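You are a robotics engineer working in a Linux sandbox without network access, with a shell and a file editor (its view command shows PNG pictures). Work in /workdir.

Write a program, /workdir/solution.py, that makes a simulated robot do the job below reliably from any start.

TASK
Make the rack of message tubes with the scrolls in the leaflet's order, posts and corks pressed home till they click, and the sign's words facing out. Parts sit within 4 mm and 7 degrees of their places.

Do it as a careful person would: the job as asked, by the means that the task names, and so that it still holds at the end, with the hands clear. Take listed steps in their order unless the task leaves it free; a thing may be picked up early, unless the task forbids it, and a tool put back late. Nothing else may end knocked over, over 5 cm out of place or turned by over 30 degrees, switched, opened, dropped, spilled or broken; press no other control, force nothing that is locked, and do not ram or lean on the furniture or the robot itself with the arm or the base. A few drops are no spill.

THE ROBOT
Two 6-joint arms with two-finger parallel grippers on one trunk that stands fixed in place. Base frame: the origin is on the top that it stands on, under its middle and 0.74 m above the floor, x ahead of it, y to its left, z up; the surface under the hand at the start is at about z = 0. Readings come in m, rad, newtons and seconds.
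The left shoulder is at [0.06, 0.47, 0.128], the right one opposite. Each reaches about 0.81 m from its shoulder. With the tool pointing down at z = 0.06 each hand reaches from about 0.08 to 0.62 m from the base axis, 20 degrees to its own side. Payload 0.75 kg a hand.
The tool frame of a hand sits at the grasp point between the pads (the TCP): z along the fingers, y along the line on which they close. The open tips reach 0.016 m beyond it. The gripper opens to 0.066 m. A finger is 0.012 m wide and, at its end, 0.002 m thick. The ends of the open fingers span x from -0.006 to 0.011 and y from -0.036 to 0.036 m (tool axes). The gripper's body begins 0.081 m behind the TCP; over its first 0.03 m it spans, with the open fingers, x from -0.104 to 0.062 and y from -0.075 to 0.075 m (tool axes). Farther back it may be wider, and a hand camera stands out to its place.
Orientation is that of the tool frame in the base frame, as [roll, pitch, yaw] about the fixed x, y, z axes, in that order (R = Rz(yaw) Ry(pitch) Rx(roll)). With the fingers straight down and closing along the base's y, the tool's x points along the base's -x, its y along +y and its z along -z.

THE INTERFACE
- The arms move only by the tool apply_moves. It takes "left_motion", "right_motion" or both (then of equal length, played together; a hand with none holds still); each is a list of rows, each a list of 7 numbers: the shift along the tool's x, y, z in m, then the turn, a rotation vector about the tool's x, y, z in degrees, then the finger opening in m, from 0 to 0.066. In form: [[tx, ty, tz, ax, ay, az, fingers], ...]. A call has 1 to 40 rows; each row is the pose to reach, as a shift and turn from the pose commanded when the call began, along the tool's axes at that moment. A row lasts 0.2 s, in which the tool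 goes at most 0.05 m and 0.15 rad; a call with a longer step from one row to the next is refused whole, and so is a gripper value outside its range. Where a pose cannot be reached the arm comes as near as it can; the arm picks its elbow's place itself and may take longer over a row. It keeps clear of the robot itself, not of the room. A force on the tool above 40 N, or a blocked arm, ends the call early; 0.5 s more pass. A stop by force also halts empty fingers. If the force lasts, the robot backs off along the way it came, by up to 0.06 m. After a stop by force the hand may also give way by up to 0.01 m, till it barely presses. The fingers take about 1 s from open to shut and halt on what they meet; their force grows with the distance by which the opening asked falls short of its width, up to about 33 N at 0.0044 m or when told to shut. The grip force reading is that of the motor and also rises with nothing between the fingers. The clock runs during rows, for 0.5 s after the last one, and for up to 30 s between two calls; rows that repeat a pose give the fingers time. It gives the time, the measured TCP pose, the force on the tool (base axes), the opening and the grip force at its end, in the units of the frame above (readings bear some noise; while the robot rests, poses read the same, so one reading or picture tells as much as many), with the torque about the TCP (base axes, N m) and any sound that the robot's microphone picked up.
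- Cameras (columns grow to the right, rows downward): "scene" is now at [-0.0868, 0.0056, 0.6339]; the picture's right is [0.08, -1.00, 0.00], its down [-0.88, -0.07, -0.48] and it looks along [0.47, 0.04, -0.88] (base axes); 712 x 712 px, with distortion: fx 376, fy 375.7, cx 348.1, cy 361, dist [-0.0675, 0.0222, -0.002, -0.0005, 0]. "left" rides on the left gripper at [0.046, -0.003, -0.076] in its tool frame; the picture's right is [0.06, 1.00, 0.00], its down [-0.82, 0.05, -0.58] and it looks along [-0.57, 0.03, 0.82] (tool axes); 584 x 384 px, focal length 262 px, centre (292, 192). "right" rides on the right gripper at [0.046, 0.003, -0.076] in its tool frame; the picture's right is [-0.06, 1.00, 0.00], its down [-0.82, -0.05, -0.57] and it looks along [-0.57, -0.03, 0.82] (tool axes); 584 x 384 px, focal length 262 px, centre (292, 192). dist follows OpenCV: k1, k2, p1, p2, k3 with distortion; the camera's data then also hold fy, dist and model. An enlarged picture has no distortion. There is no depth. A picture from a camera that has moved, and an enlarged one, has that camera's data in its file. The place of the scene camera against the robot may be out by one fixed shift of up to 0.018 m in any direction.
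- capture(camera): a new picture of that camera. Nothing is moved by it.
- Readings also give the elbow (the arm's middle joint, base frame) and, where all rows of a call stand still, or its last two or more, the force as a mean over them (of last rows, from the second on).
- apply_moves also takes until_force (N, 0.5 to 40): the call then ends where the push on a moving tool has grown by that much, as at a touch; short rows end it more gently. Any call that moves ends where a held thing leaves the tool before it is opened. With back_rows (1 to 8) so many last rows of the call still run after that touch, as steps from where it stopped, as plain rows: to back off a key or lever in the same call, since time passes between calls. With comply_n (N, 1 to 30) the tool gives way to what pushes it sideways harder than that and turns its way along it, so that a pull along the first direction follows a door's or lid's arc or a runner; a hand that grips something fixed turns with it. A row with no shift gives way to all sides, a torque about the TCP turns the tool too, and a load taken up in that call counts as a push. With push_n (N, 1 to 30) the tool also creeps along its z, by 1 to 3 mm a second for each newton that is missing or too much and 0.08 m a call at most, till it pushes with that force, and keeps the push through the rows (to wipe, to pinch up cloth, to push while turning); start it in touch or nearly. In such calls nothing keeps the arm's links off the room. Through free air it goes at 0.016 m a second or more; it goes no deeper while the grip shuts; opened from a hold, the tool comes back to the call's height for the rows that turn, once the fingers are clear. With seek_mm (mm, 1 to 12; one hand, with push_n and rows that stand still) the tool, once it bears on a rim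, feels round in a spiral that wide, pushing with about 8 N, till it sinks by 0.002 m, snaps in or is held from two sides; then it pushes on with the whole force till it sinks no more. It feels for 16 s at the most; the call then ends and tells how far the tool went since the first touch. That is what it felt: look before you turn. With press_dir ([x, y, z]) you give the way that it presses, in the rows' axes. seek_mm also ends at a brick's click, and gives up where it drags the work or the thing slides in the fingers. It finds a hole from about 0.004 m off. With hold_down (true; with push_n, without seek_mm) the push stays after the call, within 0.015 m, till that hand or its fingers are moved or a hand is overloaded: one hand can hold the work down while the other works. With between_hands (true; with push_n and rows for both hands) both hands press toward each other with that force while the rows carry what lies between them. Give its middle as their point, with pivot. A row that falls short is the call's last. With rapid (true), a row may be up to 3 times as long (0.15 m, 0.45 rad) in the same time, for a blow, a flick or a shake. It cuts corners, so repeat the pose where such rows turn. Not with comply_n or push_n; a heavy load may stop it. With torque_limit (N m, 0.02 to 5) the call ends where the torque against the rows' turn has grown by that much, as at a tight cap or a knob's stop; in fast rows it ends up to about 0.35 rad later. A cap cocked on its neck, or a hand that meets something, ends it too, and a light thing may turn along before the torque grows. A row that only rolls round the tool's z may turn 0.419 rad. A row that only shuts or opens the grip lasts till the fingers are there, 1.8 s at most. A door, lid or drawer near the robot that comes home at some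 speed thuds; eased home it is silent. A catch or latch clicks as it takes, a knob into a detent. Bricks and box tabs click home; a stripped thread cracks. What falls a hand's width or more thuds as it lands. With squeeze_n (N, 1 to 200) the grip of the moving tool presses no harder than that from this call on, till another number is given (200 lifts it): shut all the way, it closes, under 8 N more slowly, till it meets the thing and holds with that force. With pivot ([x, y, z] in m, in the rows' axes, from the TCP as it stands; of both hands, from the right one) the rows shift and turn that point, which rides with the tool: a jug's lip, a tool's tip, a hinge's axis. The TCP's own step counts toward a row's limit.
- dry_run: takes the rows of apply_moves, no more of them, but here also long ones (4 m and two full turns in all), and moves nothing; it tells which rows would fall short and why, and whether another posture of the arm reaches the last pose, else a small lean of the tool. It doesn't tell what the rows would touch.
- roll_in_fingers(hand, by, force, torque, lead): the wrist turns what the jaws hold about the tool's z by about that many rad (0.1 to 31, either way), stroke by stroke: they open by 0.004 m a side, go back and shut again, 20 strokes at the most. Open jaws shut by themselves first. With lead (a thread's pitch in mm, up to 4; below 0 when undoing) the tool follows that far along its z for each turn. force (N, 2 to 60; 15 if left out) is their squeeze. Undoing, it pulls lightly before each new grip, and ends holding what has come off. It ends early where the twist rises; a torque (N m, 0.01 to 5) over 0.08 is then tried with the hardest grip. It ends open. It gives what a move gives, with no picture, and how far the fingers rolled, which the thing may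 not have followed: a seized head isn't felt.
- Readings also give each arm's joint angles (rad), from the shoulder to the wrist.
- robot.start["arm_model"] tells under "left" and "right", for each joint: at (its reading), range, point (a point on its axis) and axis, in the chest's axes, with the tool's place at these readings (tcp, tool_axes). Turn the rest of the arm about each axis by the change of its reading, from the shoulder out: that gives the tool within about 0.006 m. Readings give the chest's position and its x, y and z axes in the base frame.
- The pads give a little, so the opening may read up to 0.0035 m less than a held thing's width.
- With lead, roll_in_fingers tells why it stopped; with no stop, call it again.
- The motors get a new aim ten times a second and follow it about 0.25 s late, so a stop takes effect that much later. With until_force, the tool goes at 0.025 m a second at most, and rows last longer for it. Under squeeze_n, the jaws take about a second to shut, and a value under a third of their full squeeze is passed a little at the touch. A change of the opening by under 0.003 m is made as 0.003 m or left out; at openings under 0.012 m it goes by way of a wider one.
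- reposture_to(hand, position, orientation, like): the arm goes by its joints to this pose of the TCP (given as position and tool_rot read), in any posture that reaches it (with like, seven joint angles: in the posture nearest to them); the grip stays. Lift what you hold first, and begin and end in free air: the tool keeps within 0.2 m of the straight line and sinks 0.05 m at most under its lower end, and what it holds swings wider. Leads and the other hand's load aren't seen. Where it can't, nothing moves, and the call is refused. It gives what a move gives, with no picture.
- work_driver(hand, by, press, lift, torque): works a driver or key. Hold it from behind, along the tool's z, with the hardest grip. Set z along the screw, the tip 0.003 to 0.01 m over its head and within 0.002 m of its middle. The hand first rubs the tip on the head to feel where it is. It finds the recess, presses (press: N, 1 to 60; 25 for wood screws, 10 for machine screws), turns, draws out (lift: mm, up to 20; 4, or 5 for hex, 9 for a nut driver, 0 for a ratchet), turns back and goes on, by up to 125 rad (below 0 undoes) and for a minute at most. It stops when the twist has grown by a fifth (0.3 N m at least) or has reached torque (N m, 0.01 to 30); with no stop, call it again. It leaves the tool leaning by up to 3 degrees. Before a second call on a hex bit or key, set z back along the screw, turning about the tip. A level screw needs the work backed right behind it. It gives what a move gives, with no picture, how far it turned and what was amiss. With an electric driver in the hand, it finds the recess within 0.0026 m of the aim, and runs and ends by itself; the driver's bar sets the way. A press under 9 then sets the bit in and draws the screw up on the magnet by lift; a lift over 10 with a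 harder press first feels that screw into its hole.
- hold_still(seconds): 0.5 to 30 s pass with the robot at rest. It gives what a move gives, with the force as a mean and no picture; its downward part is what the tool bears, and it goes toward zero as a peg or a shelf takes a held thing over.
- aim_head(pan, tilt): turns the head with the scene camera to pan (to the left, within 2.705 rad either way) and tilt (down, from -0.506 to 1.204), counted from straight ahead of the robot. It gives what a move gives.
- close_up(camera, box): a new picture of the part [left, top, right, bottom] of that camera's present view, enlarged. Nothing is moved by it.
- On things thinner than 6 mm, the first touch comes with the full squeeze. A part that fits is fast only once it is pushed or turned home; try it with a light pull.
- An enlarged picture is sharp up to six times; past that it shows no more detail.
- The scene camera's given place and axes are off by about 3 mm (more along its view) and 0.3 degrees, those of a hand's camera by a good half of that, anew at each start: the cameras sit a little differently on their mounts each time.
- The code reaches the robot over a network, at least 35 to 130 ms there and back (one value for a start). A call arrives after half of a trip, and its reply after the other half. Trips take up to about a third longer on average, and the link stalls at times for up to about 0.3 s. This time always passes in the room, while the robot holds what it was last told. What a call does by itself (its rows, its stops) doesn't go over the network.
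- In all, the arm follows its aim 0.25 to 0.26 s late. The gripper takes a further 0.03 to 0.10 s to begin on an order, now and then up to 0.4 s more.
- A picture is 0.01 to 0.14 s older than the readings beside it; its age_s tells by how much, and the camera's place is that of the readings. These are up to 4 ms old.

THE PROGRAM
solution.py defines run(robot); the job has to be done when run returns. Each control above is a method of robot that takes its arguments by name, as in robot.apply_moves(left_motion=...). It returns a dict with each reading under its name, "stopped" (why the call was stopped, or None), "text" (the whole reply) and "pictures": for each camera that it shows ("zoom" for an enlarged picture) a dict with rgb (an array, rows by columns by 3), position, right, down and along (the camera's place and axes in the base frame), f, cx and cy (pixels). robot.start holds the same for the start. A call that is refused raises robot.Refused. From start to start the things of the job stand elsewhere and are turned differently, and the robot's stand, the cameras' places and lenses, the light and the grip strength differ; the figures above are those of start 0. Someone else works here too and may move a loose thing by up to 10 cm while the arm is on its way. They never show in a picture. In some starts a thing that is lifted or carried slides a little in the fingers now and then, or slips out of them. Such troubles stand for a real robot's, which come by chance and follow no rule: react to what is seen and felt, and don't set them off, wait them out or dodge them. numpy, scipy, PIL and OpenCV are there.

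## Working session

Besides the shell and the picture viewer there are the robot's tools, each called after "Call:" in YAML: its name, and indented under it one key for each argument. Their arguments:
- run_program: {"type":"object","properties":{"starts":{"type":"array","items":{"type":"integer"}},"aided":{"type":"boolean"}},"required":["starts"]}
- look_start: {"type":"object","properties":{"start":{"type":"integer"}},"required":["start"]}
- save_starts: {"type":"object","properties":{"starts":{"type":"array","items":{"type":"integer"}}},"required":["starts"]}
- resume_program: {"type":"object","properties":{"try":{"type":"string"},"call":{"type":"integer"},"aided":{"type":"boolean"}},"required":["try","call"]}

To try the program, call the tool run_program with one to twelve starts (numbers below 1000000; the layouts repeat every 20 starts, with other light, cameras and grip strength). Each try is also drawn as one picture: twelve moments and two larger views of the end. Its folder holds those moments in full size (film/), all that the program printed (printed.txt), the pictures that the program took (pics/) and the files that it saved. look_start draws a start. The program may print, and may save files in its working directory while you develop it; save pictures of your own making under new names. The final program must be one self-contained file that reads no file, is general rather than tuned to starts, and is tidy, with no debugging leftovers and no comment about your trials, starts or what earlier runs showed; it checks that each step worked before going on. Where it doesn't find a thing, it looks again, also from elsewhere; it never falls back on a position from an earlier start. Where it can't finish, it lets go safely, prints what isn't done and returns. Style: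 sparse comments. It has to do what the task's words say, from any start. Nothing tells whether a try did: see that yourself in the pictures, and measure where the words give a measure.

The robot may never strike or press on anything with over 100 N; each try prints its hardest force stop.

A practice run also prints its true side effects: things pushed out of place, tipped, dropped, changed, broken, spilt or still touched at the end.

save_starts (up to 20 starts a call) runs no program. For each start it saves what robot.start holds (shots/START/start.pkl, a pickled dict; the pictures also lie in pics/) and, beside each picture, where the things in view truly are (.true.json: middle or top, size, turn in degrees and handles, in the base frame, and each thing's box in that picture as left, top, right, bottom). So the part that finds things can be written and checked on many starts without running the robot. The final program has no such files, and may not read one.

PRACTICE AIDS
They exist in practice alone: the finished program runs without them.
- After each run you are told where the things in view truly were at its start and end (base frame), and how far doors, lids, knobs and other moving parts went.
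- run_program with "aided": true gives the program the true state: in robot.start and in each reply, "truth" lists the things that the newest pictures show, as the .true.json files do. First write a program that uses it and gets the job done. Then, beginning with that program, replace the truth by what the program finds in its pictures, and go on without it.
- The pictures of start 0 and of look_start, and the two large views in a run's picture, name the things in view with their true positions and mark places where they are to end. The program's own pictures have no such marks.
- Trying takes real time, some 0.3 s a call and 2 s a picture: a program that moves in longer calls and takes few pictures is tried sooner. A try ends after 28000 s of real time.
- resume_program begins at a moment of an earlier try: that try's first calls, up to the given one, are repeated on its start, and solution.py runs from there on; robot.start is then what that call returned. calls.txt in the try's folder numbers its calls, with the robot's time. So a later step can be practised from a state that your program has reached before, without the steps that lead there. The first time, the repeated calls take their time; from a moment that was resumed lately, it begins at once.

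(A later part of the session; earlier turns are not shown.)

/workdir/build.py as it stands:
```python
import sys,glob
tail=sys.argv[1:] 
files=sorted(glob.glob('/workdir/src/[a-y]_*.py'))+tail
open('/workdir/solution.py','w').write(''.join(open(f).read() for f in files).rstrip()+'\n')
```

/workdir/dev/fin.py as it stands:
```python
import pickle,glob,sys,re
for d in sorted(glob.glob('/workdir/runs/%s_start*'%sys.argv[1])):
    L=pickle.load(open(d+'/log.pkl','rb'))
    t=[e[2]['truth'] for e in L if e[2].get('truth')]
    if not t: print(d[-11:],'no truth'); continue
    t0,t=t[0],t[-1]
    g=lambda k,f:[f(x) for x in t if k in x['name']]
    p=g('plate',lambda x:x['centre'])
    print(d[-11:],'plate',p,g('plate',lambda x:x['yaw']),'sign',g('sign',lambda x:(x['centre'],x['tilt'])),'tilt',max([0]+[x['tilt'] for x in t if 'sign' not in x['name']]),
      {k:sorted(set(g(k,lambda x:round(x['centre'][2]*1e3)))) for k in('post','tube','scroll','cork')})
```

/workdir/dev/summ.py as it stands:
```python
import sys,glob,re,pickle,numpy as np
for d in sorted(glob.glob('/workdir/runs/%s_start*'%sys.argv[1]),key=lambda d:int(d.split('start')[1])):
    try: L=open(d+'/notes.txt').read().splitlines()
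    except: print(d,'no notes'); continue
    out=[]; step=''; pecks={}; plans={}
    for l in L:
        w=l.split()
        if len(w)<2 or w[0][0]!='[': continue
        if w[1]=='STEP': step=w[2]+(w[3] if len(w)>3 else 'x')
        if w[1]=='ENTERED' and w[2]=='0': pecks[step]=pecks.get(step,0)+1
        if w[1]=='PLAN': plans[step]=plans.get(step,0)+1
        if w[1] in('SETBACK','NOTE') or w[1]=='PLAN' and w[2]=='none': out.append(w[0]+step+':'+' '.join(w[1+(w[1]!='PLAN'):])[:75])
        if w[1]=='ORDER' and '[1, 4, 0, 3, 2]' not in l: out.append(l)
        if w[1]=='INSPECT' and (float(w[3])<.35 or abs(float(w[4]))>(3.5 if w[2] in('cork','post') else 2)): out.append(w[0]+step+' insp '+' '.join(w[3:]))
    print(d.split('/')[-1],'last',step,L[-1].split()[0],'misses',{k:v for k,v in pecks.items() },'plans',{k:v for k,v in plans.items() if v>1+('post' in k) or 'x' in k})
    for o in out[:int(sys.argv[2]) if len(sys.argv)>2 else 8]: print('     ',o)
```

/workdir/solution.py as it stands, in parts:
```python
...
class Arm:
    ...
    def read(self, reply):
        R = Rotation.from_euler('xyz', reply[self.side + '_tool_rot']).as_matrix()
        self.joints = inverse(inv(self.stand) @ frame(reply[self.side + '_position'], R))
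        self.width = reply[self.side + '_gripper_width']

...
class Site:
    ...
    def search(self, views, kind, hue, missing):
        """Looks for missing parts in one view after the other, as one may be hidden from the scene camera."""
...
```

Call:
run_program:
  starts: [120,140,124,125,126,128,169,153]
  aided: true

```text
start 120: the program ran to its end; ended at 1002 s after 714 calls; force stops 0; side effects: none; picture: runs/058_start120/film.png
truly, at the start (base frame, m): rack top plate middle [0.27, 0.015, 0.021], turned -90.0 degrees; message tube middle [0.475, 0.343, 0.053], turned 100.0 degrees; pink message scroll middle [0.437, -0.292, 0.046], turned -90.0 degrees; message tube middle [0.507, 0.474, 0.012], turned -176.0 degrees; yellow message scroll middle [0.437, -0.151, 0.046], turned -90.0 degrees; message tube middle [0.396, 0.298, 0.053], turned 178.0 degrees; green message scroll middle [0.437, -0.339, 0.046], turned -90.0 degrees; message tube middle [0.509, 0.118, 0.053], turned 161.0 degrees; blue message scroll middle [0.437, -0.198, 0.046], turned -90.0 degrees; message tube middle [0.481, 0.172, 0.053], turned -111.0 degrees; purple message scroll middle [0.437, -0.245, 0.046], turned -90.0 degrees; rack sign middle [0.27, -0.225, 0.025], turned -90.0 degrees; rack post middle [0.185, 0.107, 0.011], turned -71.0 degrees; rack post middle [0.27, 0.388, 0.019], turned 162.0 degrees; cork stopper middle [0.389, 0.345, 0.021], turned -18.0 degrees; cork stopper middle [0.514, 0.279, 0.021], turned 39.0 degrees
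truly, at the end (base frame, m): rack top plate middle [0.391, 0.016, 0.069], turned -90.0 degrees; message tube middle [0.39, -0.065, 0.063], turned 57.0 degrees; pink message scroll middle [0.394, 0.097, 0.057], turned 61.0 degrees; message tube middle [0.391, 0.096, 0.063], turned 4.0 degrees; yellow message scroll middle [0.394, 0.056, 0.057], turned -60.0 degrees; message tube middle [0.391, 0.015, 0.063], turned 149.0 degrees; green message scroll middle [0.394, 0.014, 0.057], turned -47.0 degrees; message tube middle [0.391, 0.056, 0.063], turned 151.0 degrees; blue message scroll middle [0.392, -0.025, 0.057], turned -53.0 degrees; message tube middle [0.39, -0.024, 0.063], turned -142.0 degrees; purple message scroll middle [0.393, -0.064, 0.057], turned -83.0 degrees; rack sign middle [0.356, 0.015, 0.035], turned -90.0 degrees; rack post middle [0.389, -0.095, 0.051], turned -153.0 degrees; rack post middle [0.391, 0.125, 0.051], turned -57.0 degrees; cork stopper middle [0.391, 0.056, 0.107], turned -68.0 degrees; cork stopper middle [0.391, 0.096, 0.107], turned 8.0 degrees
setback: stopped in row 8 (left hand): the held thing left the tool; the commanded pose is now the measured one

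start 140: the program ran to its end; ended at 961 s after 692 calls; force stops 0; side effects: none; picture: runs/058_start140/film.png
truly, at the start (base frame, m): rack top plate middle [0.27, 0.015, 0.021], turned -90.0 degrees; message tube middle [0.475, 0.343, 0.053], turned 100.0 degrees; pink message scroll middle [0.437, -0.292, 0.046], turned -90.0 degrees; message tube middle [0.507, 0.474, 0.012], turned -176.0 degrees; yellow message scroll middle [0.437, -0.151, 0.046], turned -90.0 degrees; message tube middle [0.396, 0.298, 0.053], turned 178.0 degrees; green message scroll middle [0.437, -0.339, 0.046], turned -90.0 degrees; message tube middle [0.509, 0.118, 0.053], turned 161.0 degrees; blue message scroll middle [0.437, -0.198, 0.046], turned -90.0 degrees; message tube middle [0.481, 0.172, 0.053], turned -111.0 degrees; purple message scroll middle [0.437, -0.245, 0.046], turned -90.0 degrees; rack sign middle [0.27, -0.225, 0.025], turned -90.0 degrees; rack post middle [0.185, 0.107, 0.011], turned -71.0 degrees; rack post middle [0.27, 0.388, 0.019], turned 162.0 degrees; cork stopper middle [0.389, 0.345, 0.021], turned -18.0 degrees; cork stopper middle [0.514, 0.279, 0.021], turned 39.0 degrees
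truly, at the end (base frame, m): rack top plate middle [0.39, 0.014, 0.069], turned -90.0 degrees; message tube middle [0.388, 0.054, 0.063], turned 54.0 degrees; pink message scroll middle [0.39, 0.091, 0.057], turned 60.0 degrees; message tube middle [0.389, 0.094, 0.063], turned 4.0 degrees; yellow message scroll middle [0.389, 0.053, 0.057], turned -60.0 degrees; message tube middle [0.388, 0.014, 0.063], turned 159.0 degrees; green message scroll middle [0.389, 0.011, 0.057], turned -55.0 degrees; message tube middle [0.389, -0.026, 0.063], turned 152.0 degrees; blue message scroll middle [0.39, -0.028, 0.057], turned -56.0 degrees; message tube middle [0.389, -0.066, 0.063], turned -141.0 degrees; purple message scroll middle [0.39, -0.068, 0.057], turned -81.0 degrees; rack sign middle [0.355, 0.012, 0.035], turned -90.0 degrees; rack post middle [0.389, -0.097, 0.051], turned -155.0 degrees; rack post middle [0.389, 0.123, 0.051], turned -7.0 degrees; cork stopper middle [0.388, 0.054, 0.107], turned -68.0 degrees; cork stopper middle [0.389, 0.094, 0.107], turned 17.0 degrees
setback: the post is not where it was

start 124: the program ran to its end; ended at 965 s after 685 calls; force stops 0; side effects: none; picture: runs/058_start124/film.png
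truly, at the start (base frame, m): rack top plate middle [0.27, 0.015, 0.021], turned -90.0 degrees; message tube middle [0.504, 0.314, 0.053], turned 117.0 degrees; pink message scroll middle [0.437, -0.292, 0.046], turned -90.0 degrees; message tube middle [0.507, 0.378, 0.053], turned 131.0 degrees; yellow message scroll middle [0.437, -0.151, 0.046], turned -90.0 degrees; message tube middle [0.371, 0.402, 0.053], turned 47.0 degrees; green message scroll middle [0.437, -0.339, 0.046], turned -90.0 degrees; message tube middle [0.364, 0.181, 0.053], turned 140.0 degrees; blue message scroll middle [0.437, -0.198, 0.046], turned -90.0 degrees; message tube middle [0.452, -0.049, 0.053], turned -169.0 degrees; purple message scroll middle [0.437, -0.245, 0.046], turned -90.0 degrees; rack sign middle [0.27, -0.225, 0.025], turned -90.0 degrees; rack post middle [0.17, 0.212, 0.009], turned 139.0 degrees; rack post middle [0.183, 0.287, 0.009], turned 159.0 degrees; cork stopper middle [0.479, 0.271, 0.021], turned 178.0 degrees; cork stopper middle [0.434, 0.43, 0.013], turned -179.0 degrees
truly, at the end (base frame, m): rack top plate middle [0.39, 0.016, 0.069], turned -90.0 degrees; message tube middle [0.388, 0.095, 0.063], turned 77.0 degrees; pink message scroll middle [0.389, 0.096, 0.057], turned -46.0 degrees; message tube middle [0.388, 0.056, 0.063], turned 81.0 degrees; yellow message scroll middle [0.388, 0.056, 0.057], turned -59.0 degrees; message tube middle [0.389, -0.025, 0.063], turned 7.0 degrees; green message scroll middle [0.388, 0.017, 0.057], turned -56.0 degrees; message tube middle [0.389, 0.016, 0.063], turned 131.0 degrees; blue message scroll middle [0.388, -0.024, 0.057], turned -48.0 degrees; message tube middle [0.388, -0.064, 0.063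], turned -164.0 degrees; purple message scroll middle [0.387, -0.064, 0.057], turned -80.0 degrees; rack sign middle [0.355, 0.016, 0.035], turned -90.0 degrees; rack post middle [0.389, -0.094, 0.051], turned -68.0 degrees; rack post middle [0.389, 0.126, 0.051], turned -125.0 degrees; cork stopper middle [0.388, 0.056, 0.107], turned 119.0 degrees; cork stopper middle [0.388, -0.064, 0.107], turned 7.0 degrees

start 125: the program ran to its end; ended at 976 s after 705 calls; force stops 0; side effects: none; picture: runs/058_start125/film.png
truly, at the start (base frame, m): rack top plate middle [0.27, 0.015, 0.021], turned -90.0 degrees; message tube middle [0.383, 0.396, 0.053], turned 10.0 degrees; pink message scroll middle [0.437, -0.292, 0.046], turned -90.0 degrees; message tube middle [0.33, 0.369, 0.053], turned 66.0 degrees; yellow message scroll middle [0.437, -0.151, 0.046], turned -90.0 degrees; message tube middle [0.575, 0.407, 0.012], turned 90.0 degrees; green message scroll middle [0.437, -0.339, 0.046], turned -90.0 degrees; message tube middle [0.51, 0.091, 0.053], turned -80.0 degrees; blue message scroll middle [0.437, -0.198, 0.046], turned -90.0 degrees; message tube middle [0.503, 0.008, 0.053], turned 88.0 degrees; purple message scroll middle [0.437, -0.245, 0.046], turned -90.0 degrees; rack sign middle [0.27, -0.225, 0.025], turned -90.0 degrees; rack post middle [0.187, 0.238, 0.011], turned 122.0 degrees; rack post middle [0.224, 0.317, 0.019], turned 138.0 degrees; cork stopper middle [0.353, 0.259, 0.021], turned 105.0 degrees; cork stopper middle [0.394, 0.329, 0.021], turned 35.0 degrees
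truly, at the end (base frame, m): rack top plate middle [0.389, 0.015, 0.069], turned -90.0 degrees; message tube middle [0.388, 0.016, 0.063], turned -40.0 degrees; pink message scroll middle [0.39, 0.094, 0.057], turned 60.0 degrees; message tube middle [0.388, -0.025, 0.063], turned 26.0 degrees; yellow message scroll middle [0.388, 0.056, 0.057], turned -61.0 degrees; message tube middle [0.388, 0.095, 0.063], turned 40.0 degrees; green message scroll middle [0.388, 0.016, 0.057], turned -54.0 degrees; message tube middle [0.389, -0.065, 0.063], turned -100.0 degrees; blue message scroll middle [0.388, -0.026, 0.057], turned -49.0 degrees; message tube middle [0.388, 0.055, 0.063], turned 88.0 degrees; purple message scroll middle [0.389, -0.066, 0.057], turned -81.0 degrees; rack sign middle [0.355, 0.015, 0.035], turned -90.0 degrees; rack post middle [0.389, -0.095, 0.051], turned 26.0 degrees; rack post middle [0.388, 0.125, 0.051], turned 33.0 degrees; cork stopper middle [0.388, 0.095, 0.107], turned 94.0 degrees; cork stopper middle [0.388, 0.055, 0.107], turned -27.0 degrees
setback: the cork is not where it was

start 126: the program ran to its end; ended at 965 s after 668 calls; force stops 0; side effects: none; picture: runs/058_start126/film.png
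truly, at the start (base frame, m): rack top plate middle [0.27, 0.015, 0.021], turned -90.0 degrees; message tube middle [0.336, 0.277, 0.053], turned -102.0 degrees; pink message scroll middle [0.437, -0.292, 0.046], turned -90.0 degrees; message tube middle [0.412, 0.465, 0.012], turned -5.0 degrees; yellow message scroll middle [0.437, -0.151, 0.046], turned -90.0 degrees; message tube middle [0.519, 0.317, 0.053], turned -158.0 degrees; green message scroll middle [0.437, -0.339, 0.046], turned -90.0 degrees; message tube middle [0.493, 0.193, 0.053], turned -62.0 degrees; blue message scroll middle [0.437, -0.198, 0.046], turned -90.0 degrees; message tube middle [0.458, -0.016, 0.053], turned 51.0 degrees; purple message scroll middle [0.437, -0.245, 0.046], turned -90.0 degrees; rack sign middle [0.27, -0.225, 0.025], turned -90.0 degrees; rack post middle [0.184, -0.057, 0.009], turned -178.0 degrees; rack post middle [0.179, 0.008, 0.009], turned 44.0 degrees; cork stopper middle [0.508, 0.264, 0.021], turned -102.0 degrees; cork stopper middle [0.337, 0.432, 0.013], turned -180.0 degrees
truly, at the end (base frame, m): rack top plate middle [0.389, 0.015, 0.069], turned -90.0 degrees; message tube middle [0.389, 0.016, 0.063], turned -132.0 degrees; pink message scroll middle [0.389, 0.095, 0.057], turned -53.0 degrees; message tube middle [0.388, 0.095, 0.063], turned 150.0 degrees; yellow message scroll middle [0.389, 0.057, 0.057], turned -59.0 degrees; message tube middle [0.389, -0.024, 0.063], turned 161.0 degrees; green message scroll middle [0.391, 0.018, 0.057], turned -54.0 degrees; message tube middle [0.389, 0.056, 0.063], turned -93.0 degrees; blue message scroll middle [0.39, -0.024, 0.057], turned -48.0 degrees; message tube middle [0.39, -0.065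, 0.063], turned 50.0 degrees; purple message scroll middle [0.391, -0.066, 0.057], turned -70.0 degrees; rack sign middle [0.355, 0.016, 0.035], turned -90.0 degrees; rack post middle [0.389, -0.094, 0.051], turned 166.0 degrees; rack post middle [0.389, 0.126, 0.051], turned -94.0 degrees; cork stopper middle [0.388, 0.095, 0.107], turned -112.0 degrees; cork stopper middle [0.39, -0.065, 0.107], turned -40.0 degrees

start 128: the program ran to its end; ended at 1088 s after 795 calls; force stops 0; side effects: none; picture: runs/058_start128/film.png
truly, at the start (base frame, m): rack top plate middle [0.27, 0.015, 0.021], turned -90.0 degrees; message tube middle [0.364, 0.299, 0.053], turned -152.0 degrees; pink message scroll middle [0.437, -0.292, 0.046], turned -90.0 degrees; message tube middle [0.492, 0.341, 0.053], turned -101.0 degrees; yellow message scroll middle [0.437, -0.151, 0.046], turned -90.0 degrees; message tube middle [0.382, 0.466, 0.012], turned -6.0 degrees; green message scroll middle [0.437, -0.339, 0.046], turned -90.0 degrees; message tube middle [0.487, 0.138, 0.053], turned 112.0 degrees; blue message scroll middle [0.437, -0.198, 0.046], turned -90.0 degrees; message tube middle [0.492, -0.129, 0.053], turned 9.0 degrees; purple message scroll middle [0.437, -0.245, 0.046], turned -90.0 degrees; rack sign middle [0.27, -0.225, 0.025], turned -90.0 degrees; rack post middle [0.311, 0.176, 0.019], turned 49.0 degrees; rack post middle [0.282, 0.368, 0.019], turned -82.0 degrees; cork stopper middle [0.503, 0.395, 0.021], turned 39.0 degrees; cork stopper middle [0.504, 0.246, 0.021], turned 19.0 degrees
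truly, at the end (base frame, m): rack top plate middle [0.389, 0.014, 0.069], turned -90.0 degrees; message tube middle [0.388, 0.015, 0.063], turned 180.0 degrees; pink message scroll middle [0.387, 0.095, 0.057], turned 55.0 degrees; message tube middle [0.389, -0.026, 0.063], turned -151.0 degrees; yellow message scroll middle [0.388, 0.056, 0.057], turned -58.0 degrees; message tube middle [0.387, 0.095, 0.063], turned -68.0 degrees; green message scroll middle [0.389, 0.016, 0.057], turned -48.0 degrees; message tube middle [0.387, 0.055, 0.063], turned 102.0 degrees; blue message scroll middle [0.389, -0.026, 0.057], turned -55.0 degrees; message tube middle [0.388, -0.065, 0.063], turned 30.0 degrees; purple message scroll middle [0.386, -0.063, 0.057], turned -78.0 degrees; rack sign middle [0.354, 0.014, 0.035], turned -90.0 degrees; rack post middle [0.388, 0.124, 0.051], turned -137.0 degrees; rack post middle [0.388, -0.096, 0.051], turned 119.0 degrees; cork stopper middle [0.387, 0.095, 0.107], turned -24.0 degrees; cork stopper middle [0.388, 0.055, 0.107], turned -11.0 degrees
setback: the post is not where it was
setback: no room for the right hand with the cork

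start 169: the program ran to its end; ended at 930 s after 690 calls; force stops 0; side effects: none; picture: runs/058_start169/film.png
truly, at the start (base frame, m): rack top plate middle [0.27, 0.015, 0.021], turned -90.0 degrees; message tube middle [0.577, 0.259, 0.012], turned -95.0 degrees; pink message scroll middle [0.437, -0.292, 0.046], turned -90.0 degrees; message tube middle [0.32, 0.429, 0.043], turned -52.0 degrees; yellow message scroll middle [0.437, -0.151, 0.046], turned -90.0 degrees; message tube middle [0.583, 0.329, 0.012], turned 90.0 degrees; green message scroll middle [0.437, -0.339, 0.046], turned -90.0 degrees; message tube middle [0.508, 0.199, 0.053], turned 150.0 degrees; blue message scroll middle [0.437, -0.198, 0.046], turned -90.0 degrees; message tube middle [0.398, 0.204, 0.053], turned 42.0 degrees; purple message scroll middle [0.437, -0.245, 0.046], turned -90.0 degrees; rack sign middle [0.27, -0.225, 0.025], turned -90.0 degrees; rack post middle [0.167, 0.254, 0.009], turned 170.0 degrees; rack post middle [0.257, 0.316, 0.019], turned 58.0 degrees; cork stopper middle [0.363, 0.317, 0.021], turned 38.0 degrees; cork stopper middle [0.325, 0.271, 0.021], turned 105.0 degrees
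truly, at the end (base frame, m): rack top plate middle [0.388, 0.015, 0.069], turned -90.0 degrees; message tube middle [0.388, 0.095, 0.063], turned 148.0 degrees; pink message scroll middle [0.389, 0.095, 0.057], turned -49.0 degrees; message tube middle [0.389, 0.015, 0.063], turned -100.0 degrees; yellow message scroll middle [0.388, 0.055, 0.057], turned -59.0 degrees; message tube middle [0.388, 0.055, 0.063], turned -41.0 degrees; green message scroll middle [0.389, 0.015, 0.057], turned -44.0 degrees; message tube middle [0.389, -0.026, 0.063], turned 120.0 degrees; blue message scroll middle [0.39, -0.025, 0.057], turned -43.0 degrees; message tube middle [0.389, -0.065, 0.063], turned 22.0 degrees; purple message scroll middle [0.39, -0.064, 0.057], turned -81.0 degrees; rack sign middle [0.354, 0.014, 0.035], turned -90.0 degrees; rack post middle [0.387, 0.125, 0.051], turned 7.0 degrees; rack post middle [0.388, -0.095, 0.051], turned 135.0 degrees; cork stopper middle [0.387, 0.095, 0.107], turned 19.0 degrees; cork stopper middle [0.388, 0.055, 0.107], turned 88.0 degrees

start 153: the program ran to its end; ended at 983 s after 706 calls; force stops 0; side effects: none; picture: runs/058_start153/film.png
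truly, at the start (base frame, m): rack top plate middle [0.27, -0.035, 0.021], turned -90.0 degrees; message tube middle [0.512, 0.26, 0.053], turned -117.0 degrees; pink message scroll middle [0.437, -0.342, 0.046], turned -90.0 degrees; message tube middle [0.387, 0.346, 0.053], turned 104.0 degrees; yellow message scroll middle [0.437, -0.201, 0.046], turned -90.0 degrees; message tube middle [0.334, 0.316, 0.053], turned 161.0 degrees; green message scroll middle [0.437, -0.389, 0.046], turned -90.0 degrees; message tube middle [0.498, 0.09, 0.053], turned 21.0 degrees; blue message scroll middle [0.437, -0.248, 0.046], turned -90.0 degrees; message tube middle [0.395, 0.147, 0.053], turned -18.0 degrees; purple message scroll middle [0.437, -0.295, 0.046], turned -90.0 degrees; rack sign middle [0.27, -0.275, 0.025], turned -90.0 degrees; rack post middle [0.31, 0.176, 0.019], turned 72.0 degrees; rack post middle [0.168, -0.063, 0.009], turned 44.0 degrees; cork stopper middle [0.479, 0.36, 0.021], turned 80.0 degrees; cork stopper middle [0.508, 0.211, 0.021], turned 152.0 degrees
truly, at the end (base frame, m): rack top plate middle [0.387, -0.036, 0.069], turned -90.0 degrees; message tube middle [0.388, -0.076, 0.063], turned -169.0 degrees; pink message scroll middle [0.386, 0.045, 0.057], turned -45.0 degrees; message tube middle [0.387, 0.045, 0.063], turned 63.0 degrees; yellow message scroll middle [0.386, 0.004, 0.057], turned -91.0 degrees; message tube middle [0.386, 0.004, 0.063], turned 131.0 degrees; green message scroll middle [0.386, -0.037, 0.057], turned -67.0 degrees; message tube middle [0.387, -0.116, 0.063], turned 11.0 degrees; blue message scroll middle [0.388, -0.075, 0.057], turned -92.0 degrees; message tube middle [0.387, -0.036,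 0.063], turned -41.0 degrees; purple message scroll middle [0.388, -0.116, 0.057], turned -81.0 degrees; rack sign middle [0.353, -0.036, 0.035], turned -90.0 degrees; rack post middle [0.387, 0.074, 0.051], turned -115.0 degrees; rack post middle [0.387, -0.146, 0.051], turned -55.0 degrees; cork stopper middle [0.387, -0.116, 0.107], turned -17.0 degrees; cork stopper middle [0.387, 0.045, 0.107], turned 121.0 degrees
setback: the post is not where it was
```

```bash
cd /workdir && python3 dev/fin.py 058; python3 dev/summ.py 058; for s in 120 140; do echo == $s; grep -A60 "STEP 20" runs/058_start$s/notes.txt | grep -v -E "peck|fit sign" | cut -c1-130 | tail -14; done; grep -B22 -A3 "no room for the right" runs/058_start128/notes.txt | cut -c1-150
```

```text
58_start120 plate [[0.391, 0.016, 0.069]] [-90.0] sign [([0.356, 0.015, 0.035], 0)] tilt 0 {'post': [51], 'tube': [63], 'scroll': [57], 'cork': [107]}
58_start124 plate [[0.39, 0.016, 0.069]] [-90.0] sign [([0.355, 0.016, 0.035], 0)] tilt 0 {'post': [51], 'tube': [63], 'scroll': [57], 'cork': [107]}
58_start125 plate [[0.389, 0.015, 0.069]] [-90.0] sign [([0.355, 0.015, 0.035], 0)] tilt 0 {'post': [51], 'tube': [63], 'scroll': [57], 'cork': [107]}
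58_start126 plate [[0.389, 0.015, 0.069]] [-90.0] sign [([0.355, 0.016, 0.035], 0)] tilt 0 {'post': [51], 'tube': [63], 'scroll': [57], 'cork': [107]}
58_start128 plate [[0.389, 0.014, 0.069]] [-90.0] sign [([0.354, 0.014, 0.035], 0)] tilt 0 {'post': [51], 'tube': [63], 'scroll': [57], 'cork': [107]}
58_start140 plate [[0.39, 0.014, 0.069]] [-90.0] sign [([0.355, 0.012, 0.035], 0)] tilt 0 {'post': [51], 'tube': [63], 'scroll': [57], 'cork': [107]}
58_start153 plate [[0.387, -0.036, 0.069]] [-90.0] sign [([0.353, -0.036, 0.035], 0)] tilt 0 {'post': [51], 'tube': [63], 'scroll': [57], 'cork': [107]}
58_start169 plate [[0.388, 0.015, 0.069]] [-90.0] sign [([0.354, 0.014, 0.035], 0)] tilt 0 {'post': [51], 'tube': [63], 'scroll': [57], 'cork': [107]}
058_start120 last 20sign [711] misses {'19cork': 2, '20sign': 1} plans {'4plate': 2, '9tube': 2}
      [114]4plate:stopped in row 8 (left hand): the held thing left the tool; the commanded p
      [368]11scroll insp 1 -5.65
058_start124 last 20sign [685] misses {'20sign': 2} plans {'19cork': 2}
      [679]20sign insp 1 19.1
058_start125 last 20sign [705] misses {} plans {'1post': 3, '9tube': 2, '19cork': 2}
      [45]1post:no room for the left hand with the post
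      [579]19cork:the cork is not where it was
      [699]20sign insp 1 9.88
058_start126 last 20sign [665] misses {} plans {'19cork': 2}
058_start128 last 20sign [792] misses {'17cork': 1} plans {'1post': 3, '2post': 3, '9tube': 3, '17cork': 3}
      [45]1post:the post is not where it was
      [327]9tube:the tube lies otherwise than it seemed
      [588]17cork:no room for the right hand with the cork
058_start140 last 20sign [692] misses {'18cork': 1} plans {'1post': 3, '9tube': 2}
      [45]1post:the post is not where it was
      [686]20sign insp 1 12.1
058_start153 last 20sign [703] misses {} plans {'2post': 3, '19cork': 2}
      [87]2post:the post is not where it was
058_start169 last 20sign [690] misses {'19cork': 1} plans {'8tube': 2, '9tube': 2}
      [684]20sign insp 1 4.62
== 120
[685] ENTERED 1
[688]   grip 0 4.3
[691]   sink 3 [-0.8 -2.3  0.5 -1.1  1.8  5.4] push -0.2 snap
[692]   grip 0 3.8
[695]   fit base r5 [-0.5 -3.5  0.3 -0.5  1.4  4.1] 0.561 
[698]   fit base r5 [ 0.9  1.9  0.6 -0.6  1.2 -2.8] 0.567 
[701]   fit base r5 [ 0.1  0.1  0.5 -0.7  1.8 -0.2] 0.586 
[702]   grip 12.5 12.7
[704] LETGO sign [ 4.9  6.  15.9]
[706]   grip 12.5 12.7
[709]   fit base r5 [ 2.4  0.7 -0.2 -0.6  0.5  0.1] 0.607 
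[709] INSPECT sign 1 0.31
[709] RECOVER
[711]   grip 20.7 20.8
== 140
[668]   fit base r5 [ 0.   0.1  0.3 -0.4  0.  -0. ] 0.579 
[671]   fit base r5 [ 0.9 -0.2  0.3 -0.6 -0.4 -0.4] 0.554 
[674]   fit base r5 [ 3.5  0.1  0.2 -0.2 -0.1 -3.1] 0.536 
[677]   fit base r5 [ 0.3  0.1 -0.   0.1 -0.5 -0.1] 0.541 
[679]   grip 12.5 12.8
[681] LETGO sign [ 5.2  1.3 19.2]
[683]   grip 12.5 12.9
[686]   fit base r5 [ 0.  -2.7 -0.1 -0.3  0.6  3. ] 0.61 
[686] INSPECT sign 1 12.1
[686] RECOVER
[688]   grip 20.9 20.9
[692]   fit base r5 [-0.1  0.1  0.2 -1.   1.5 -0.7] 0.69 
[692] INSPECT sign 1 0.309
[692] RECOVER
[571]   fit cork r4 [ 0.1 -0.3 -0.6  6.9 -4.2  0. ] 0.537 
[571]   fit cork r12 [  0.8   0.9  -0.9  18.1 -10.5   0.1] 0.586 
[571]   fit cork r12 [  0.8   0.9  -0.9  18.1 -10.5   0.1] 0.586 
[571]   fit cork r12 [  2.3   4.5   0.1  56.1 -31.5   0.2] 0.237 
[571] ENDS cork up 1.0 0.736 0.449 
[571]   fit base r5 [-0.1 -0.   0.3  0.8 -1.7  1.3] 0.667 
[571]   fit tube r4 [-0.5  1.1 -0.1 -0.5 -2.7 -0. ] 0.572 
[571] ENTER cork right tilt 22
[572]   peck [ 1.4  0.1 -1.1  3.1  3.   3.6] push -1.4
[573]   peck [ 1.2  0.1 -0.5  2.8 -1.8 -0.5] push -10.5
[574]   peck [ 1.3  0.7  3.1  6.4 -1.9 -0.1] push -3.2
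[576]   sink 2 [ 0.9  1.5  4.8 13.4 -5.7 -0.1] push 3.8 
[577]   peck [ 1.3  0.9  2.  11.8 -4.7 -0.9] push -3.6
[580]   sink 3 [-0.4  0.1  3.5  9.1 -1.5 -1.8] push 4.4 
[581]   peck [ 0.9  3.3  2.4 17.5 -5.4  0.1] push -3.5
[584]   sink 3 [-1.4  1.7  4.8 14.  -1.7 -0.5] push 5.9 
[584] ENTERED 0
[588]   fit cork r4 [0.4 0.8 0.5 0.5 0.1 0. ] 0.332 
[588]   fit cork r12 [   0.9    1.4   -0.2  179.3 -103.7   -0.4] 0.615 
[588]   fit cork r12 [ 0.   0.   0.1 13.  -8.5 -0.2] 0.629 
[588]   fit cork r12 [  2.3   2.7   2.5 -39.2  20.7  -0.3] 0.392 
[588] ENDS cork up 1.0 0.449 0.337 
[588] SETBACK no room for the right hand with the cork
[588] RECOVER
[617]   fit base r5 [ 0.3  0.2 -0.1 -5.4  1.6 -3.3] 0.666 
[617]   fit tube block r5 [ 0.3  0.2 -0.3  0.3 -1.3  0.3] 0.916 
```

```bash
cd /workdir && cat src/a_geometry.py src/c_view.py
```

```text
"""Builds the rack of message tubes that the leaflet shows.

All poses are in the frame of the cutting mat (origin on the table under its middle). The mat's
printed grid tells where each camera truly is, and the hand cameras so calibrate the arms.
"""
import copy
import itertools

import cv2
import numpy as np
from numpy.linalg import inv, norm
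from scipy.optimize import linear_sum_assignment
from scipy.spatial.transform import Rotation

UP = np.array([0.0, 0.0, 1.0])
DEG = np.pi / 180


class Setback(Exception):
    """Something didn't go as planned; a new look and a new try may mend it."""


class NoRoom(Setback):
    """The hand can't get at a thing in the planned way."""


class Trouble(Exception):
    """The job can't go on."""


# ---------------------------------------------------------------- geometry

def unit(v):
    return v / (norm(v, axis=-1, keepdims=True) + 1e-12)


def turn(axis, angle):
    angle = np.asarray(angle, float)
    i, j = (axis + 1) % 3, (axis + 2) % 3
    R = np.zeros(angle.shape + (3, 3))
    R[..., axis, axis] = 1
    R[..., i, i] = R[..., j, j] = np.cos(angle)
    R[..., j, i], R[..., i, j] = np.sin(angle), -np.sin(angle)
    return R


def rot(vector):
    return Rotation.from_rotvec(np.array(vector, float)).as_matrix()


def frame(p=(0, 0, 0), R=np.eye(3)):
    p = np.asarray(p, float)
    T = np.zeros(np.broadcast_shapes(p.shape[:-1], R.shape[:-2]) + (4, 4))
    T[..., :3, :3], T[..., :3, 3], T[..., 3, 3] = R, p, 1
    return T


def nudged(T, x):
    return frame(T[..., :3, 3] + x[..., :3], rot(x[..., 3:6]) @ T[..., :3, :3])


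def offset(A, B):
    """The nudge that takes pose B to pose A."""
    R = A[..., :3, :3] @ np.swapaxes(B[..., :3, :3], -1, -2)
    return np.concatenate([A[..., :3, 3] - B[..., :3, 3], Rotation.from_matrix(R).as_rotvec()], -1)


def lifted(T, dz):
    return frame(np.multiply.outer(dz, UP)) @ T


def levelled(T, z):
    return frame([*T[:2, 3], z], turn(2, np.arctan2(T[1, 0], T[0, 0])))


def carry(T, points):
    return points @ np.swapaxes(T[..., :3, :3], -1, -2) + T[..., None, :3, 3]


def lattice(*axes):
    return np.stack(np.meshgrid(*axes, indexing='ij'), -1).reshape(-1, len(axes))


def segment(a, b, step):
    """Edges are rows of a point and a direction."""
    a, b = np.array(a, float), np.array(b, float)
    n = max(2, int(norm(b - a) / step))
    return np.c_[a + (b - a) * (np.arange(n)[:, None] + 0.5) / n, np.tile(unit(b - a), (n, 1))]


def rectangle(x, y, half_x, half_y, z, step):
    corners = [(x + i * half_x, y + j * half_y, z) for i, j in ((-1, 1), (-1, -1), (1, -1), (1, 1))]
    return np.vstack([segment(corners[k - 1], corners[k], step) for k in range(4)])


def circle(x, y, r, z, step):
    a = np.linspace(0, 2 * np.pi, max(8, int(2 * np.pi * r / step)), endpoint=False)
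    return np.c_[x + r * np.cos(a), y + r * np.sin(a), z + 0 * a, -np.sin(a), np.cos(a), 0 * a]


def placed(T, edges):
    return np.c_[carry(T, edges[:, :3]), edges[:, 3:] @ T[:3, :3].T]


def solve(residual, prior, scale, x=None, rounds=4):
    """Robust least squares with a prior about zero; gives the solution and the data's information."""
    x = np.zeros(len(prior)) if x is None else x
    for _ in range(rounds):
        r = residual(x)
        J = np.stack([(residual(x + e * 1e-5) - r) / 1e-5 for e in np.eye(len(x))], 1)
        w = 1 / (1 + (r / scale) ** 2) ** 2 / scale ** 2
        info = J.T @ (J * w[:, None])
        x = x - np.linalg.solve(info + prior, J.T @ (w * r) + prior @ x)
    return x, info


def weights(*sigmas):
    return np.diag(1 / np.hstack(sigmas) ** 2)


# ---------------------------------------------------------------- pictures

# The step in red, green and blue from the mat to what lies beside or on it.
OFF_MAT = np.array([-1, 0.5, 0.5])


def stated_pose(picture):
    u, _, v = np.linalg.svd(np.c_[picture['right'], picture['down'], picture['along']])
    return frame(picture['position'], u @ v)


def stitch(pictures, f):
    """Joins enlarged pictures of one camera into one."""
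    centres = np.array([[p['cx'], p['cy']] for p in pictures])
    sizes = np.array([p['rgb'].shape[1::-1] for p in pictures])
    scales = np.array([[f / p['f']] for p in pictures])
    lo, hi = (-centres * scales).min(0), ((sizes - centres) * scales).max(0)
    total = 0
    for p, centre, size, k in zip(pictures, centres, sizes, scales[:, 0]):
        ramps = [np.minimum(np.arange(n), np.arange(n)[::-1]) for n in size[::-1]]
        w = np.minimum.outer(*ramps).astype('f4')[..., None]
        M = np.c_[np.eye(2) * k, -lo - 0.5 - k * (centre - 0.5)]
        total = total + cv2.warpAffine(np.dstack([p['rgb'] * w, w]), M, tuple((hi - lo).astype(int)))
    rgb = (total[..., :3] / (total[..., 3:] + 1e-3) + 0.5).astype('u1')
    return dict(pictures[0], f=f, cx=-lo[0], cy=-lo[1], rgb=rgb)


def summit(score, weight):
    """Sub-sample offset from the middle, and height, of the best peak of each row."""
    inner = score[:, 1:-1]
    peaks = (inner >= score[:, :-2]) & (inner >= score[:, 2:])
    i = np.argmax(inner * peaks * weight[1:-1], 1) + 1
    a, b, c = (score[np.arange(len(score)), i + k] for k in (-1, 0, 1))
    shift = np.clip(0.5 * (a - c) / np.minimum(a - 2 * b + c, -1e-9), -0.5, 0.5)
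    return i + shift - score.shape[1] // 2, b * (b >= a) * (b >= c)


class View:
    def __init__(self, picture, pose):
        self.pose, self.f, self.rgb = pose, picture['f'], picture['rgb']
        self.centre = np.array([picture['cx'], picture['cy']]) - 0.5
        self.size = np.array(self.rgb.shape[1::-1])
        self.image = cv2.GaussianBlur(self.rgb.astype('f4'), (0, 0), 0.7)
        log = np.log(self.image + 8)
        self.grey = log.mean(2)
        self.warmth = log[..., 0] - log[..., 2]
        self.green = log[..., 1] - (log[..., 0] + log[..., 2]) / 2
        self.teal = np.clip((log[..., 1:].mean(2) - log[..., 0] - 0.15) / 0.2, 0, 1)
        self.free = cv2.erode((self.rgb.max(2) > 0).astype('f4'), np.ones((3, 3)))
        self.tones = self.likeness = None

    @property
    def eye(self):
        return self.pose[:3, 3]

    def project(self, points, pose=None):
        pose = self.pose if pose is None else pose
        d = (points - pose[:3, 3]) @ pose[:3, :3]
        return d[..., :2] / np.maximum(d[..., 2:], 1e-3) * self.f + self.centre

    def rays(self, uv):
        return np.concatenate([(uv - self.centre) / self.f, np.ones(uv.shape[:-1] + (1,))], -1) @ self.pose[:3, :3].T

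    def on_level(self, uv, z):
        d = self.rays(uv)
        return self.eye + d * ((z - self.eye[2]) / np.minimum(d[..., 2:], -1e-3))

    def sample(self, image, uv):
        flat = np.clip(uv.reshape(-1, 2), -10, 1e4).astype('f4')
        padded = np.pad(flat, ((0, 1024 - len(flat) % 1024), (0, 0))).reshape(-1, 1024, 2)
        out = cv2.remap(image, padded, None, cv2.INTER_LINEAR, borderMode=cv2.BORDER_CONSTANT)
        return out.reshape((-1,) + image.shape[2:])[:len(flat)].reshape(uv.shape[:-1] + image.shape[2:])

    def blot(self, mask, points):
        """Clears the outline of the points in the mask."""
        points = points[(points - self.eye) @ self.pose[:3, 2] > 0.01]
        if len(points) > 2:
            cv2.fillConvexPoly(mask, cv2.convexHull(self.project(points).astype('i4')), 0)

    def unmasked(self):
        view = copy.copy(self)
        view.free = np.pad(np.ones_like(self.free)[1:-1, 1:-1], 1)
        return view

    def sees(self, points):
        return self.sample(self.free, self.project(points)) > 0.9

    def across(self, edges):
        """Each edge's pixel, its tangent and normal there, and the pixels to a millimetre along it."""
        uv = self.project(edges[:, :3])
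        t = self.project(edges[:, :3] + edges[:, 3:] * 1e-3) - uv
        return uv, unit(t), unit(t)[:, ::-1] * [1, -1], norm(t, axis=1)

    def profiles(self, edges, reach, colour=None):
        """The steps in colour along a line across each edge; also the lines' offsets, middles and normals."""
        uv, t, n, _ = self.across(edges)
        step = max(1, reach / 20)
        s = np.arange(-int(reach / step) - 2, int(reach / step) + 3) * step
        line = uv[:, None] + s[:, None] * n[:, None]
        p = sum(self.sample(self.image, line + k * t[:, None]) for k in (-1.5, 0, 1.5)) / 3
        d = (p[:, 2:] - p[:, :-2]) / (p.mean((1, 2), keepdims=True) + 10)
        if colour is None:
            grey = d.mean(2, keepdims=True)
            score = np.hypot(1.4 * grey[..., 0], 2.5 * norm(d - grey, axis=2))
        else:
            score = d @ colour
        free = self.sample(self.free, line) > 0.9
        return score * (free[:, 2:] & free[:, :-2]), s[1:-1], uv, n

    def find_edges(self, edges, reach, colour=None):
        """The strength, pixel and normal of the best step in colour near each edge."""
        score, s, uv, n = self.profiles(edges, reach, colour)
        shift, strength = summit(score, np.exp(-0.5 * (s / reach) ** 2))
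        return strength, uv + n * (shift * (s[1] - s[0]))[:, None], n

    def find_grid(self, reach):
        """Edges on the mat's lines, their pixels, and normals scaled to millimetres."""
        uv, t, n, along = self.across(GRID)
        wide = abs(((self.project(GRID[:, :3] + GRID[:, [4, 3, 5]] * 1e-3) - uv) * n).sum(1))
        clean = cv2.erode(self.teal * self.free, np.ones((5, 5)))
        keep = (self.sample(clean, uv) > 0.9) & (wide > 0.55) & (wide < 8)
        P, uv, t, n, along, wide = (a[keep] for a in (GRID, uv, t, n, along, wide))
        s = np.arange(-15, 16) * 0.4
        line = uv[:, None] + s[:, None] * (n * wide[:, None])[:, None]
        p = sum(self.sample(self.grey, line + k * (t * along[:, None])[:, None]) for k in np.linspace(-3, 3, 5)) / 5
        p = (p[:, 2:] + p[:, 1:-1] + p[:, :-2]) / 3
        ridge = p[:, 4:-4] - np.maximum(p[:, 8:], p[:, :-8]) / 2 - (p[:, 8:] + p[:, :-8]) / 4
        shift, height = summit(ridge, np.exp(-0.5 * (s[5:-5] / reach) ** 2))
        ok = height > 0.004
        return P[ok], (uv + n * (shift * 0.4 * wide)[:, None])[ok], (n / wide[:, None])[ok]

    def shows_mat(self, points, things):
        Q = self.eye + (points - self.eye) * (MAT_TOP - self.eye[2]) / (points[:, 2:] - self.eye[2])
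        return (abs(Q[:, :2]) < MAT_HALF).all(1) & ~hidden_by(things, self.eye, Q, 0)

    def mat_border(self, things):
        """The edges of the mat's visible part, all with the mat on the same hand."""
        edges = [rectangle(0, 0, *MAT_HALF, MAT_TOP, 0.006)]
        edges += [placed(t.pose, rectangle(0, 0, *t.solids[0][0], z, 0.004))
                  for t in things if t.kind not in ROUND for z in (0, t.length)]
        edges = np.vstack(edges)
        aside = unit(np.cross(edges[:, 3:], self.eye - edges[:, :3])) * 0.0005
        a, b = (self.shows_mat(edges[:, :3] + k * aside, things) for k in (1, -1))
        edges[a, 3:] *= -1
        return edges[a != b]

    def match_mat(self, covariance, things):
        """Moves the camera till the mat's colour lies where it should (cross-entropy search)."""
        uv = lattice(np.arange(4, self.size[0], 10), np.arange(4, self.size[1], 10))
        uv = uv[self.free[uv[:, 1], uv[:, 0]] > 0.5]
        label, rays = self.teal[uv[:, 1], uv[:, 0]] * 2 - 1, self.rays(uv)
        random = np.random.default_rng(0)
        mean, spread, prior = np.zeros(6), covariance, inv(covariance)

        def cells(xy):
            return xy[..., ::-1] / 0.004 + [300, 200]

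        for _ in range(7):
            eye = self.eye + mean[:3]
            expected = np.zeros((400, 600), 'f4')
            patches = [(lattice([-1, 1], [-1, 1]) * MAT_HALF, 2)]
            for P in (carry(t.pose, t.corners()) for t in things):
                patches.append(((eye + (P - eye) * (MAT_TOP - eye[2]) / np.minimum(P[:, 2:] - eye[2], -0.02))[:, :2], 0))
            for xy, value in patches:
                cv2.fillConvexPoly(expected, cv2.convexHull((cells(xy) * 8).astype('i4')), value, 8, 3)
            X = random.multivariate_normal(mean, spread, 300)
            X[0] = mean
            D, p = rays @ np.swapaxes(rot(X[:, 3:]), 1, 2), self.eye + X[:, :3]
            Q = p[:, None, :2] + D[..., :2] * ((MAT_TOP - p[:, 2:]) / np.minimum(D[..., 2], -1e-3))[..., None]
            agree = (self.sample(cv2.GaussianBlur(expected, (0, 0), 1), cells(Q)) * label).sum(1)
            best = X[np.argsort(0.5 * ((X @ prior) * X).sum(1) - agree / 4)[:25]]
            mean, spread = best.mean(0), 1.5 * np.cov(best.T) + 0.08 * spread
        self.pose = nudged(self.pose, mean)

    def miscount(self, things):
        """The shift by whole lines of the grid that lays the mat's border best on the picture."""
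        edges = self.mat_border(things)
        shifts = lattice([0, -1, 1], [0, -1, 1], [0]) * GRID_PITCH
        agree = np.array([self.find_edges(edges - np.r_[shift, 0, 0, 0], 2, OFF_MAT)[0] > 0.06 for shift in shifts])
        gain = (agree > agree[0]).sum(1) - 2 * (agree < agree[0]).sum(1)
        return shifts[gain.argmax() if gain.max() > 5 else 0]

    def locate(self, covariance, things, border_reaches=()):
        """Finds the camera's pose from the mat; gives the fit's information, or None if it is poor."""
        start, prior = self.pose, inv(covariance)
        x = np.zeros(6)

        def misfit(x):
            return ((self.project(P[:, :3], nudged(start, x)) - q) * n).sum(1)

        for reach in border_reaches:
            edges = self.mat_border(things)
            strength, q, n = self.find_edges(edges, reach, OFF_MAT)
            P, q, n = (a[strength > 0.06] for a in (edges, q, n))
            x, _ = solve(misfit, prior, reach / 2, x)
            self.pose = nudged(start, x)
        for reach in (2.5, 1.5, 1, 1):
            P, q, n = self.find_grid(reach)
            x, info = solve(misfit, prior, reach / 2, x)
            self.pose = nudged(start, x)
        # The lines of both directions have to agree.
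        if len(P) > 80 and ((abs(misfit(x)) < 0.5) @ P[:, 3:5] > 0.62 * P[:, 3:5].sum(0) + 3).all():
            shift = self.miscount(things)
            if border_reaches or not shift.any():
                self.pose = frame(shift) @ self.pose
                return info
        self.pose = start
        return None


def mat_grid():
    xs, ys = (np.arange(1 - n, n) * GRID_PITCH for n in np.round(MAT_HALF / GRID_PITCH))
    along_y = lattice(xs, ys[:-1] + GRID_PITCH / 2, [MAT_TOP], [0], [1], [0])
    along_x = lattice(xs[:-1] + GRID_PITCH / 2, ys, [MAT_TOP], [1], [0], [0])
    return np.vstack([along_y, along_x])


GRID = mat_grid()
```

```bash
cd /workdir && python3 build.py && python3 - <<'E'
import ast,re,collections
s=open('solution.py').read(); t=ast.parse(s)
names=collections.Counter(re.findall(r'[A-Za-z_]\w*',s))
defs=set()
for n in ast.walk(t):
    if isinstance(n,(ast.FunctionDef,ast.ClassDef)): defs.add(n.name)
    if isinstance(n,ast.Name) and isinstance(n.ctx,ast.Store): defs.add(n.id)
    if isinstance(n,ast.Attribute) and isinstance(n.ctx,ast.Store): defs.add(n.attr)
    if isinstance(n,ast.alias): defs.add(n.asname or n.name)
print('once:',[d for d in defs if names[d]<2])
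for f in ast.walk(t):
    if isinstance(f,ast.FunctionDef):
        used={n.id for n in ast.walk(f) if isinstance(n,ast.Name) and isinstance(n.ctx,ast.Load)}
        st={n.id for n in ast.walk(f) if isinstance(n,ast.Name) and isinstance(n.ctx,ast.Store)}|{a.arg for a in f.args.args}
        u=st-used-{'_','self'}
        if u: print('unused in',f.name,u)
L=s.split('\n'); print(len(L),collections.Counter(min(len(l)//5*5,200) for l in L if len(l)>115))
print([l for l in L if re.search(r'open\(|truth|pickle|import os|sleep',l)])
E
```

```text
once: ['on_level', '__call__']
unused in enter {'k'}
unused in mount_plate {'y'}
unused in mount_sign {'y'}
2144 Counter({115: 23, 120: 14, 125: 6, 130: 1})
[]
```

```bash
cd /workdir && awk 'length>120{print FILENAME":"FNR": "$0}' src/*.py
```

```text
src/c_view.py:163:                 patches.append(((eye + (P - eye) * (MAT_TOP - eye[2]) / np.minimum(P[:, 2:] - eye[2], -0.02))[:, :2], 0))
src/d_find.py:75:     low, high = {'post': (-0.025, 0.015), 'cork': (-0.002, 0.0105)}.get(thing.kind, np.array([-0.5, 0.5]) * thing.length)
src/d_find.py:81:     beyond = middles[:, None] + np.array([[-0.5], [0.5]]) * thing.length * axis + np.array([[-1], [1]]) * (cap + 0.004 * ahead)
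src/d_find.py:123:         spot = [0, 0, 0.012 - height] if kind == 'tube' and upright else R @ [0.8 * thing.radius * (kind == 'plate'), 0, 0]
src/d_find.py:212:             found.append((view, edges[ok, :3] - centre[:3, 3], q[ok], n[ok] / pixels * ramp(strength[ok, None], -0.1, 0.2)))
src/f_plan.py:12: PITCHES = np.array([-180, -150, -135, -120, -90, -55, -45, -35, -25, -12, 0, 12, 22, 32, 42, 52, 60, 90, 120, 135, 150]) * DEG
src/f_plan.py:24:         grips = [(FOOT_GRIP[kind] if abs(p) > 2 else height, SIDE_GRIP[kind] if abs(p) > 0.5 else depth, turn(1, np.pi + p))
src/f_plan.py:78:         cost = np.array(cost) + sum(2 * np.exp(-(((tools - T) * [2.5, 2.5, 4, 18]) ** 2).sum((-1, -2))) for T in self.mishaps)
src/f_plan.py:85:             cost[:, ok] += np.exp(np.minimum(1.2 - room / 0.003 + 2 * (room < 0.001), 9)) + np.exp(np.minimum(-ground / 0.001, 9))
src/f_plan.py:138:     """The first move on the cheapest way of one of the things to the goal, or with no goal onto its foot at a free spot.
src/h_hands.py:44:         return fitting(thing, open_views, [], prior_about(thing, pads, [0.005, 0.001, 0.005], [0.015, 0.15, 0.015]), 0.012)
src/h_hands.py:177:                   or [t for t in site.loose(kind, hue) if norm(t.middle[:2] - goal[:2, 3]) < 0.025] or site.loose(kind, hue))
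src/i_job.py:16:     """The leaning sign, skewed so that the corner on one side is lowest: at that depth, and that far from the slot's end."""
src/i_job.py:199:         return site.space(sign).rate([arm], sign, cornered(site.place('sign'), side), sign.seat[None], CARE['sign'])[0].item()
src/i_job.py:265:         face = colour('sign', [-0.0025], [-0.036, 0.036], np.arange(-0.01, 0.045, 0.0005)).reshape(2, -1).sum(1) * 0.0005
src/i_job.py:388:         print('not done: %s; still to mount: %s' % (why, ', '.join('%d x %s' % (n, k) for k, n in to_mount.items() if n)))
```

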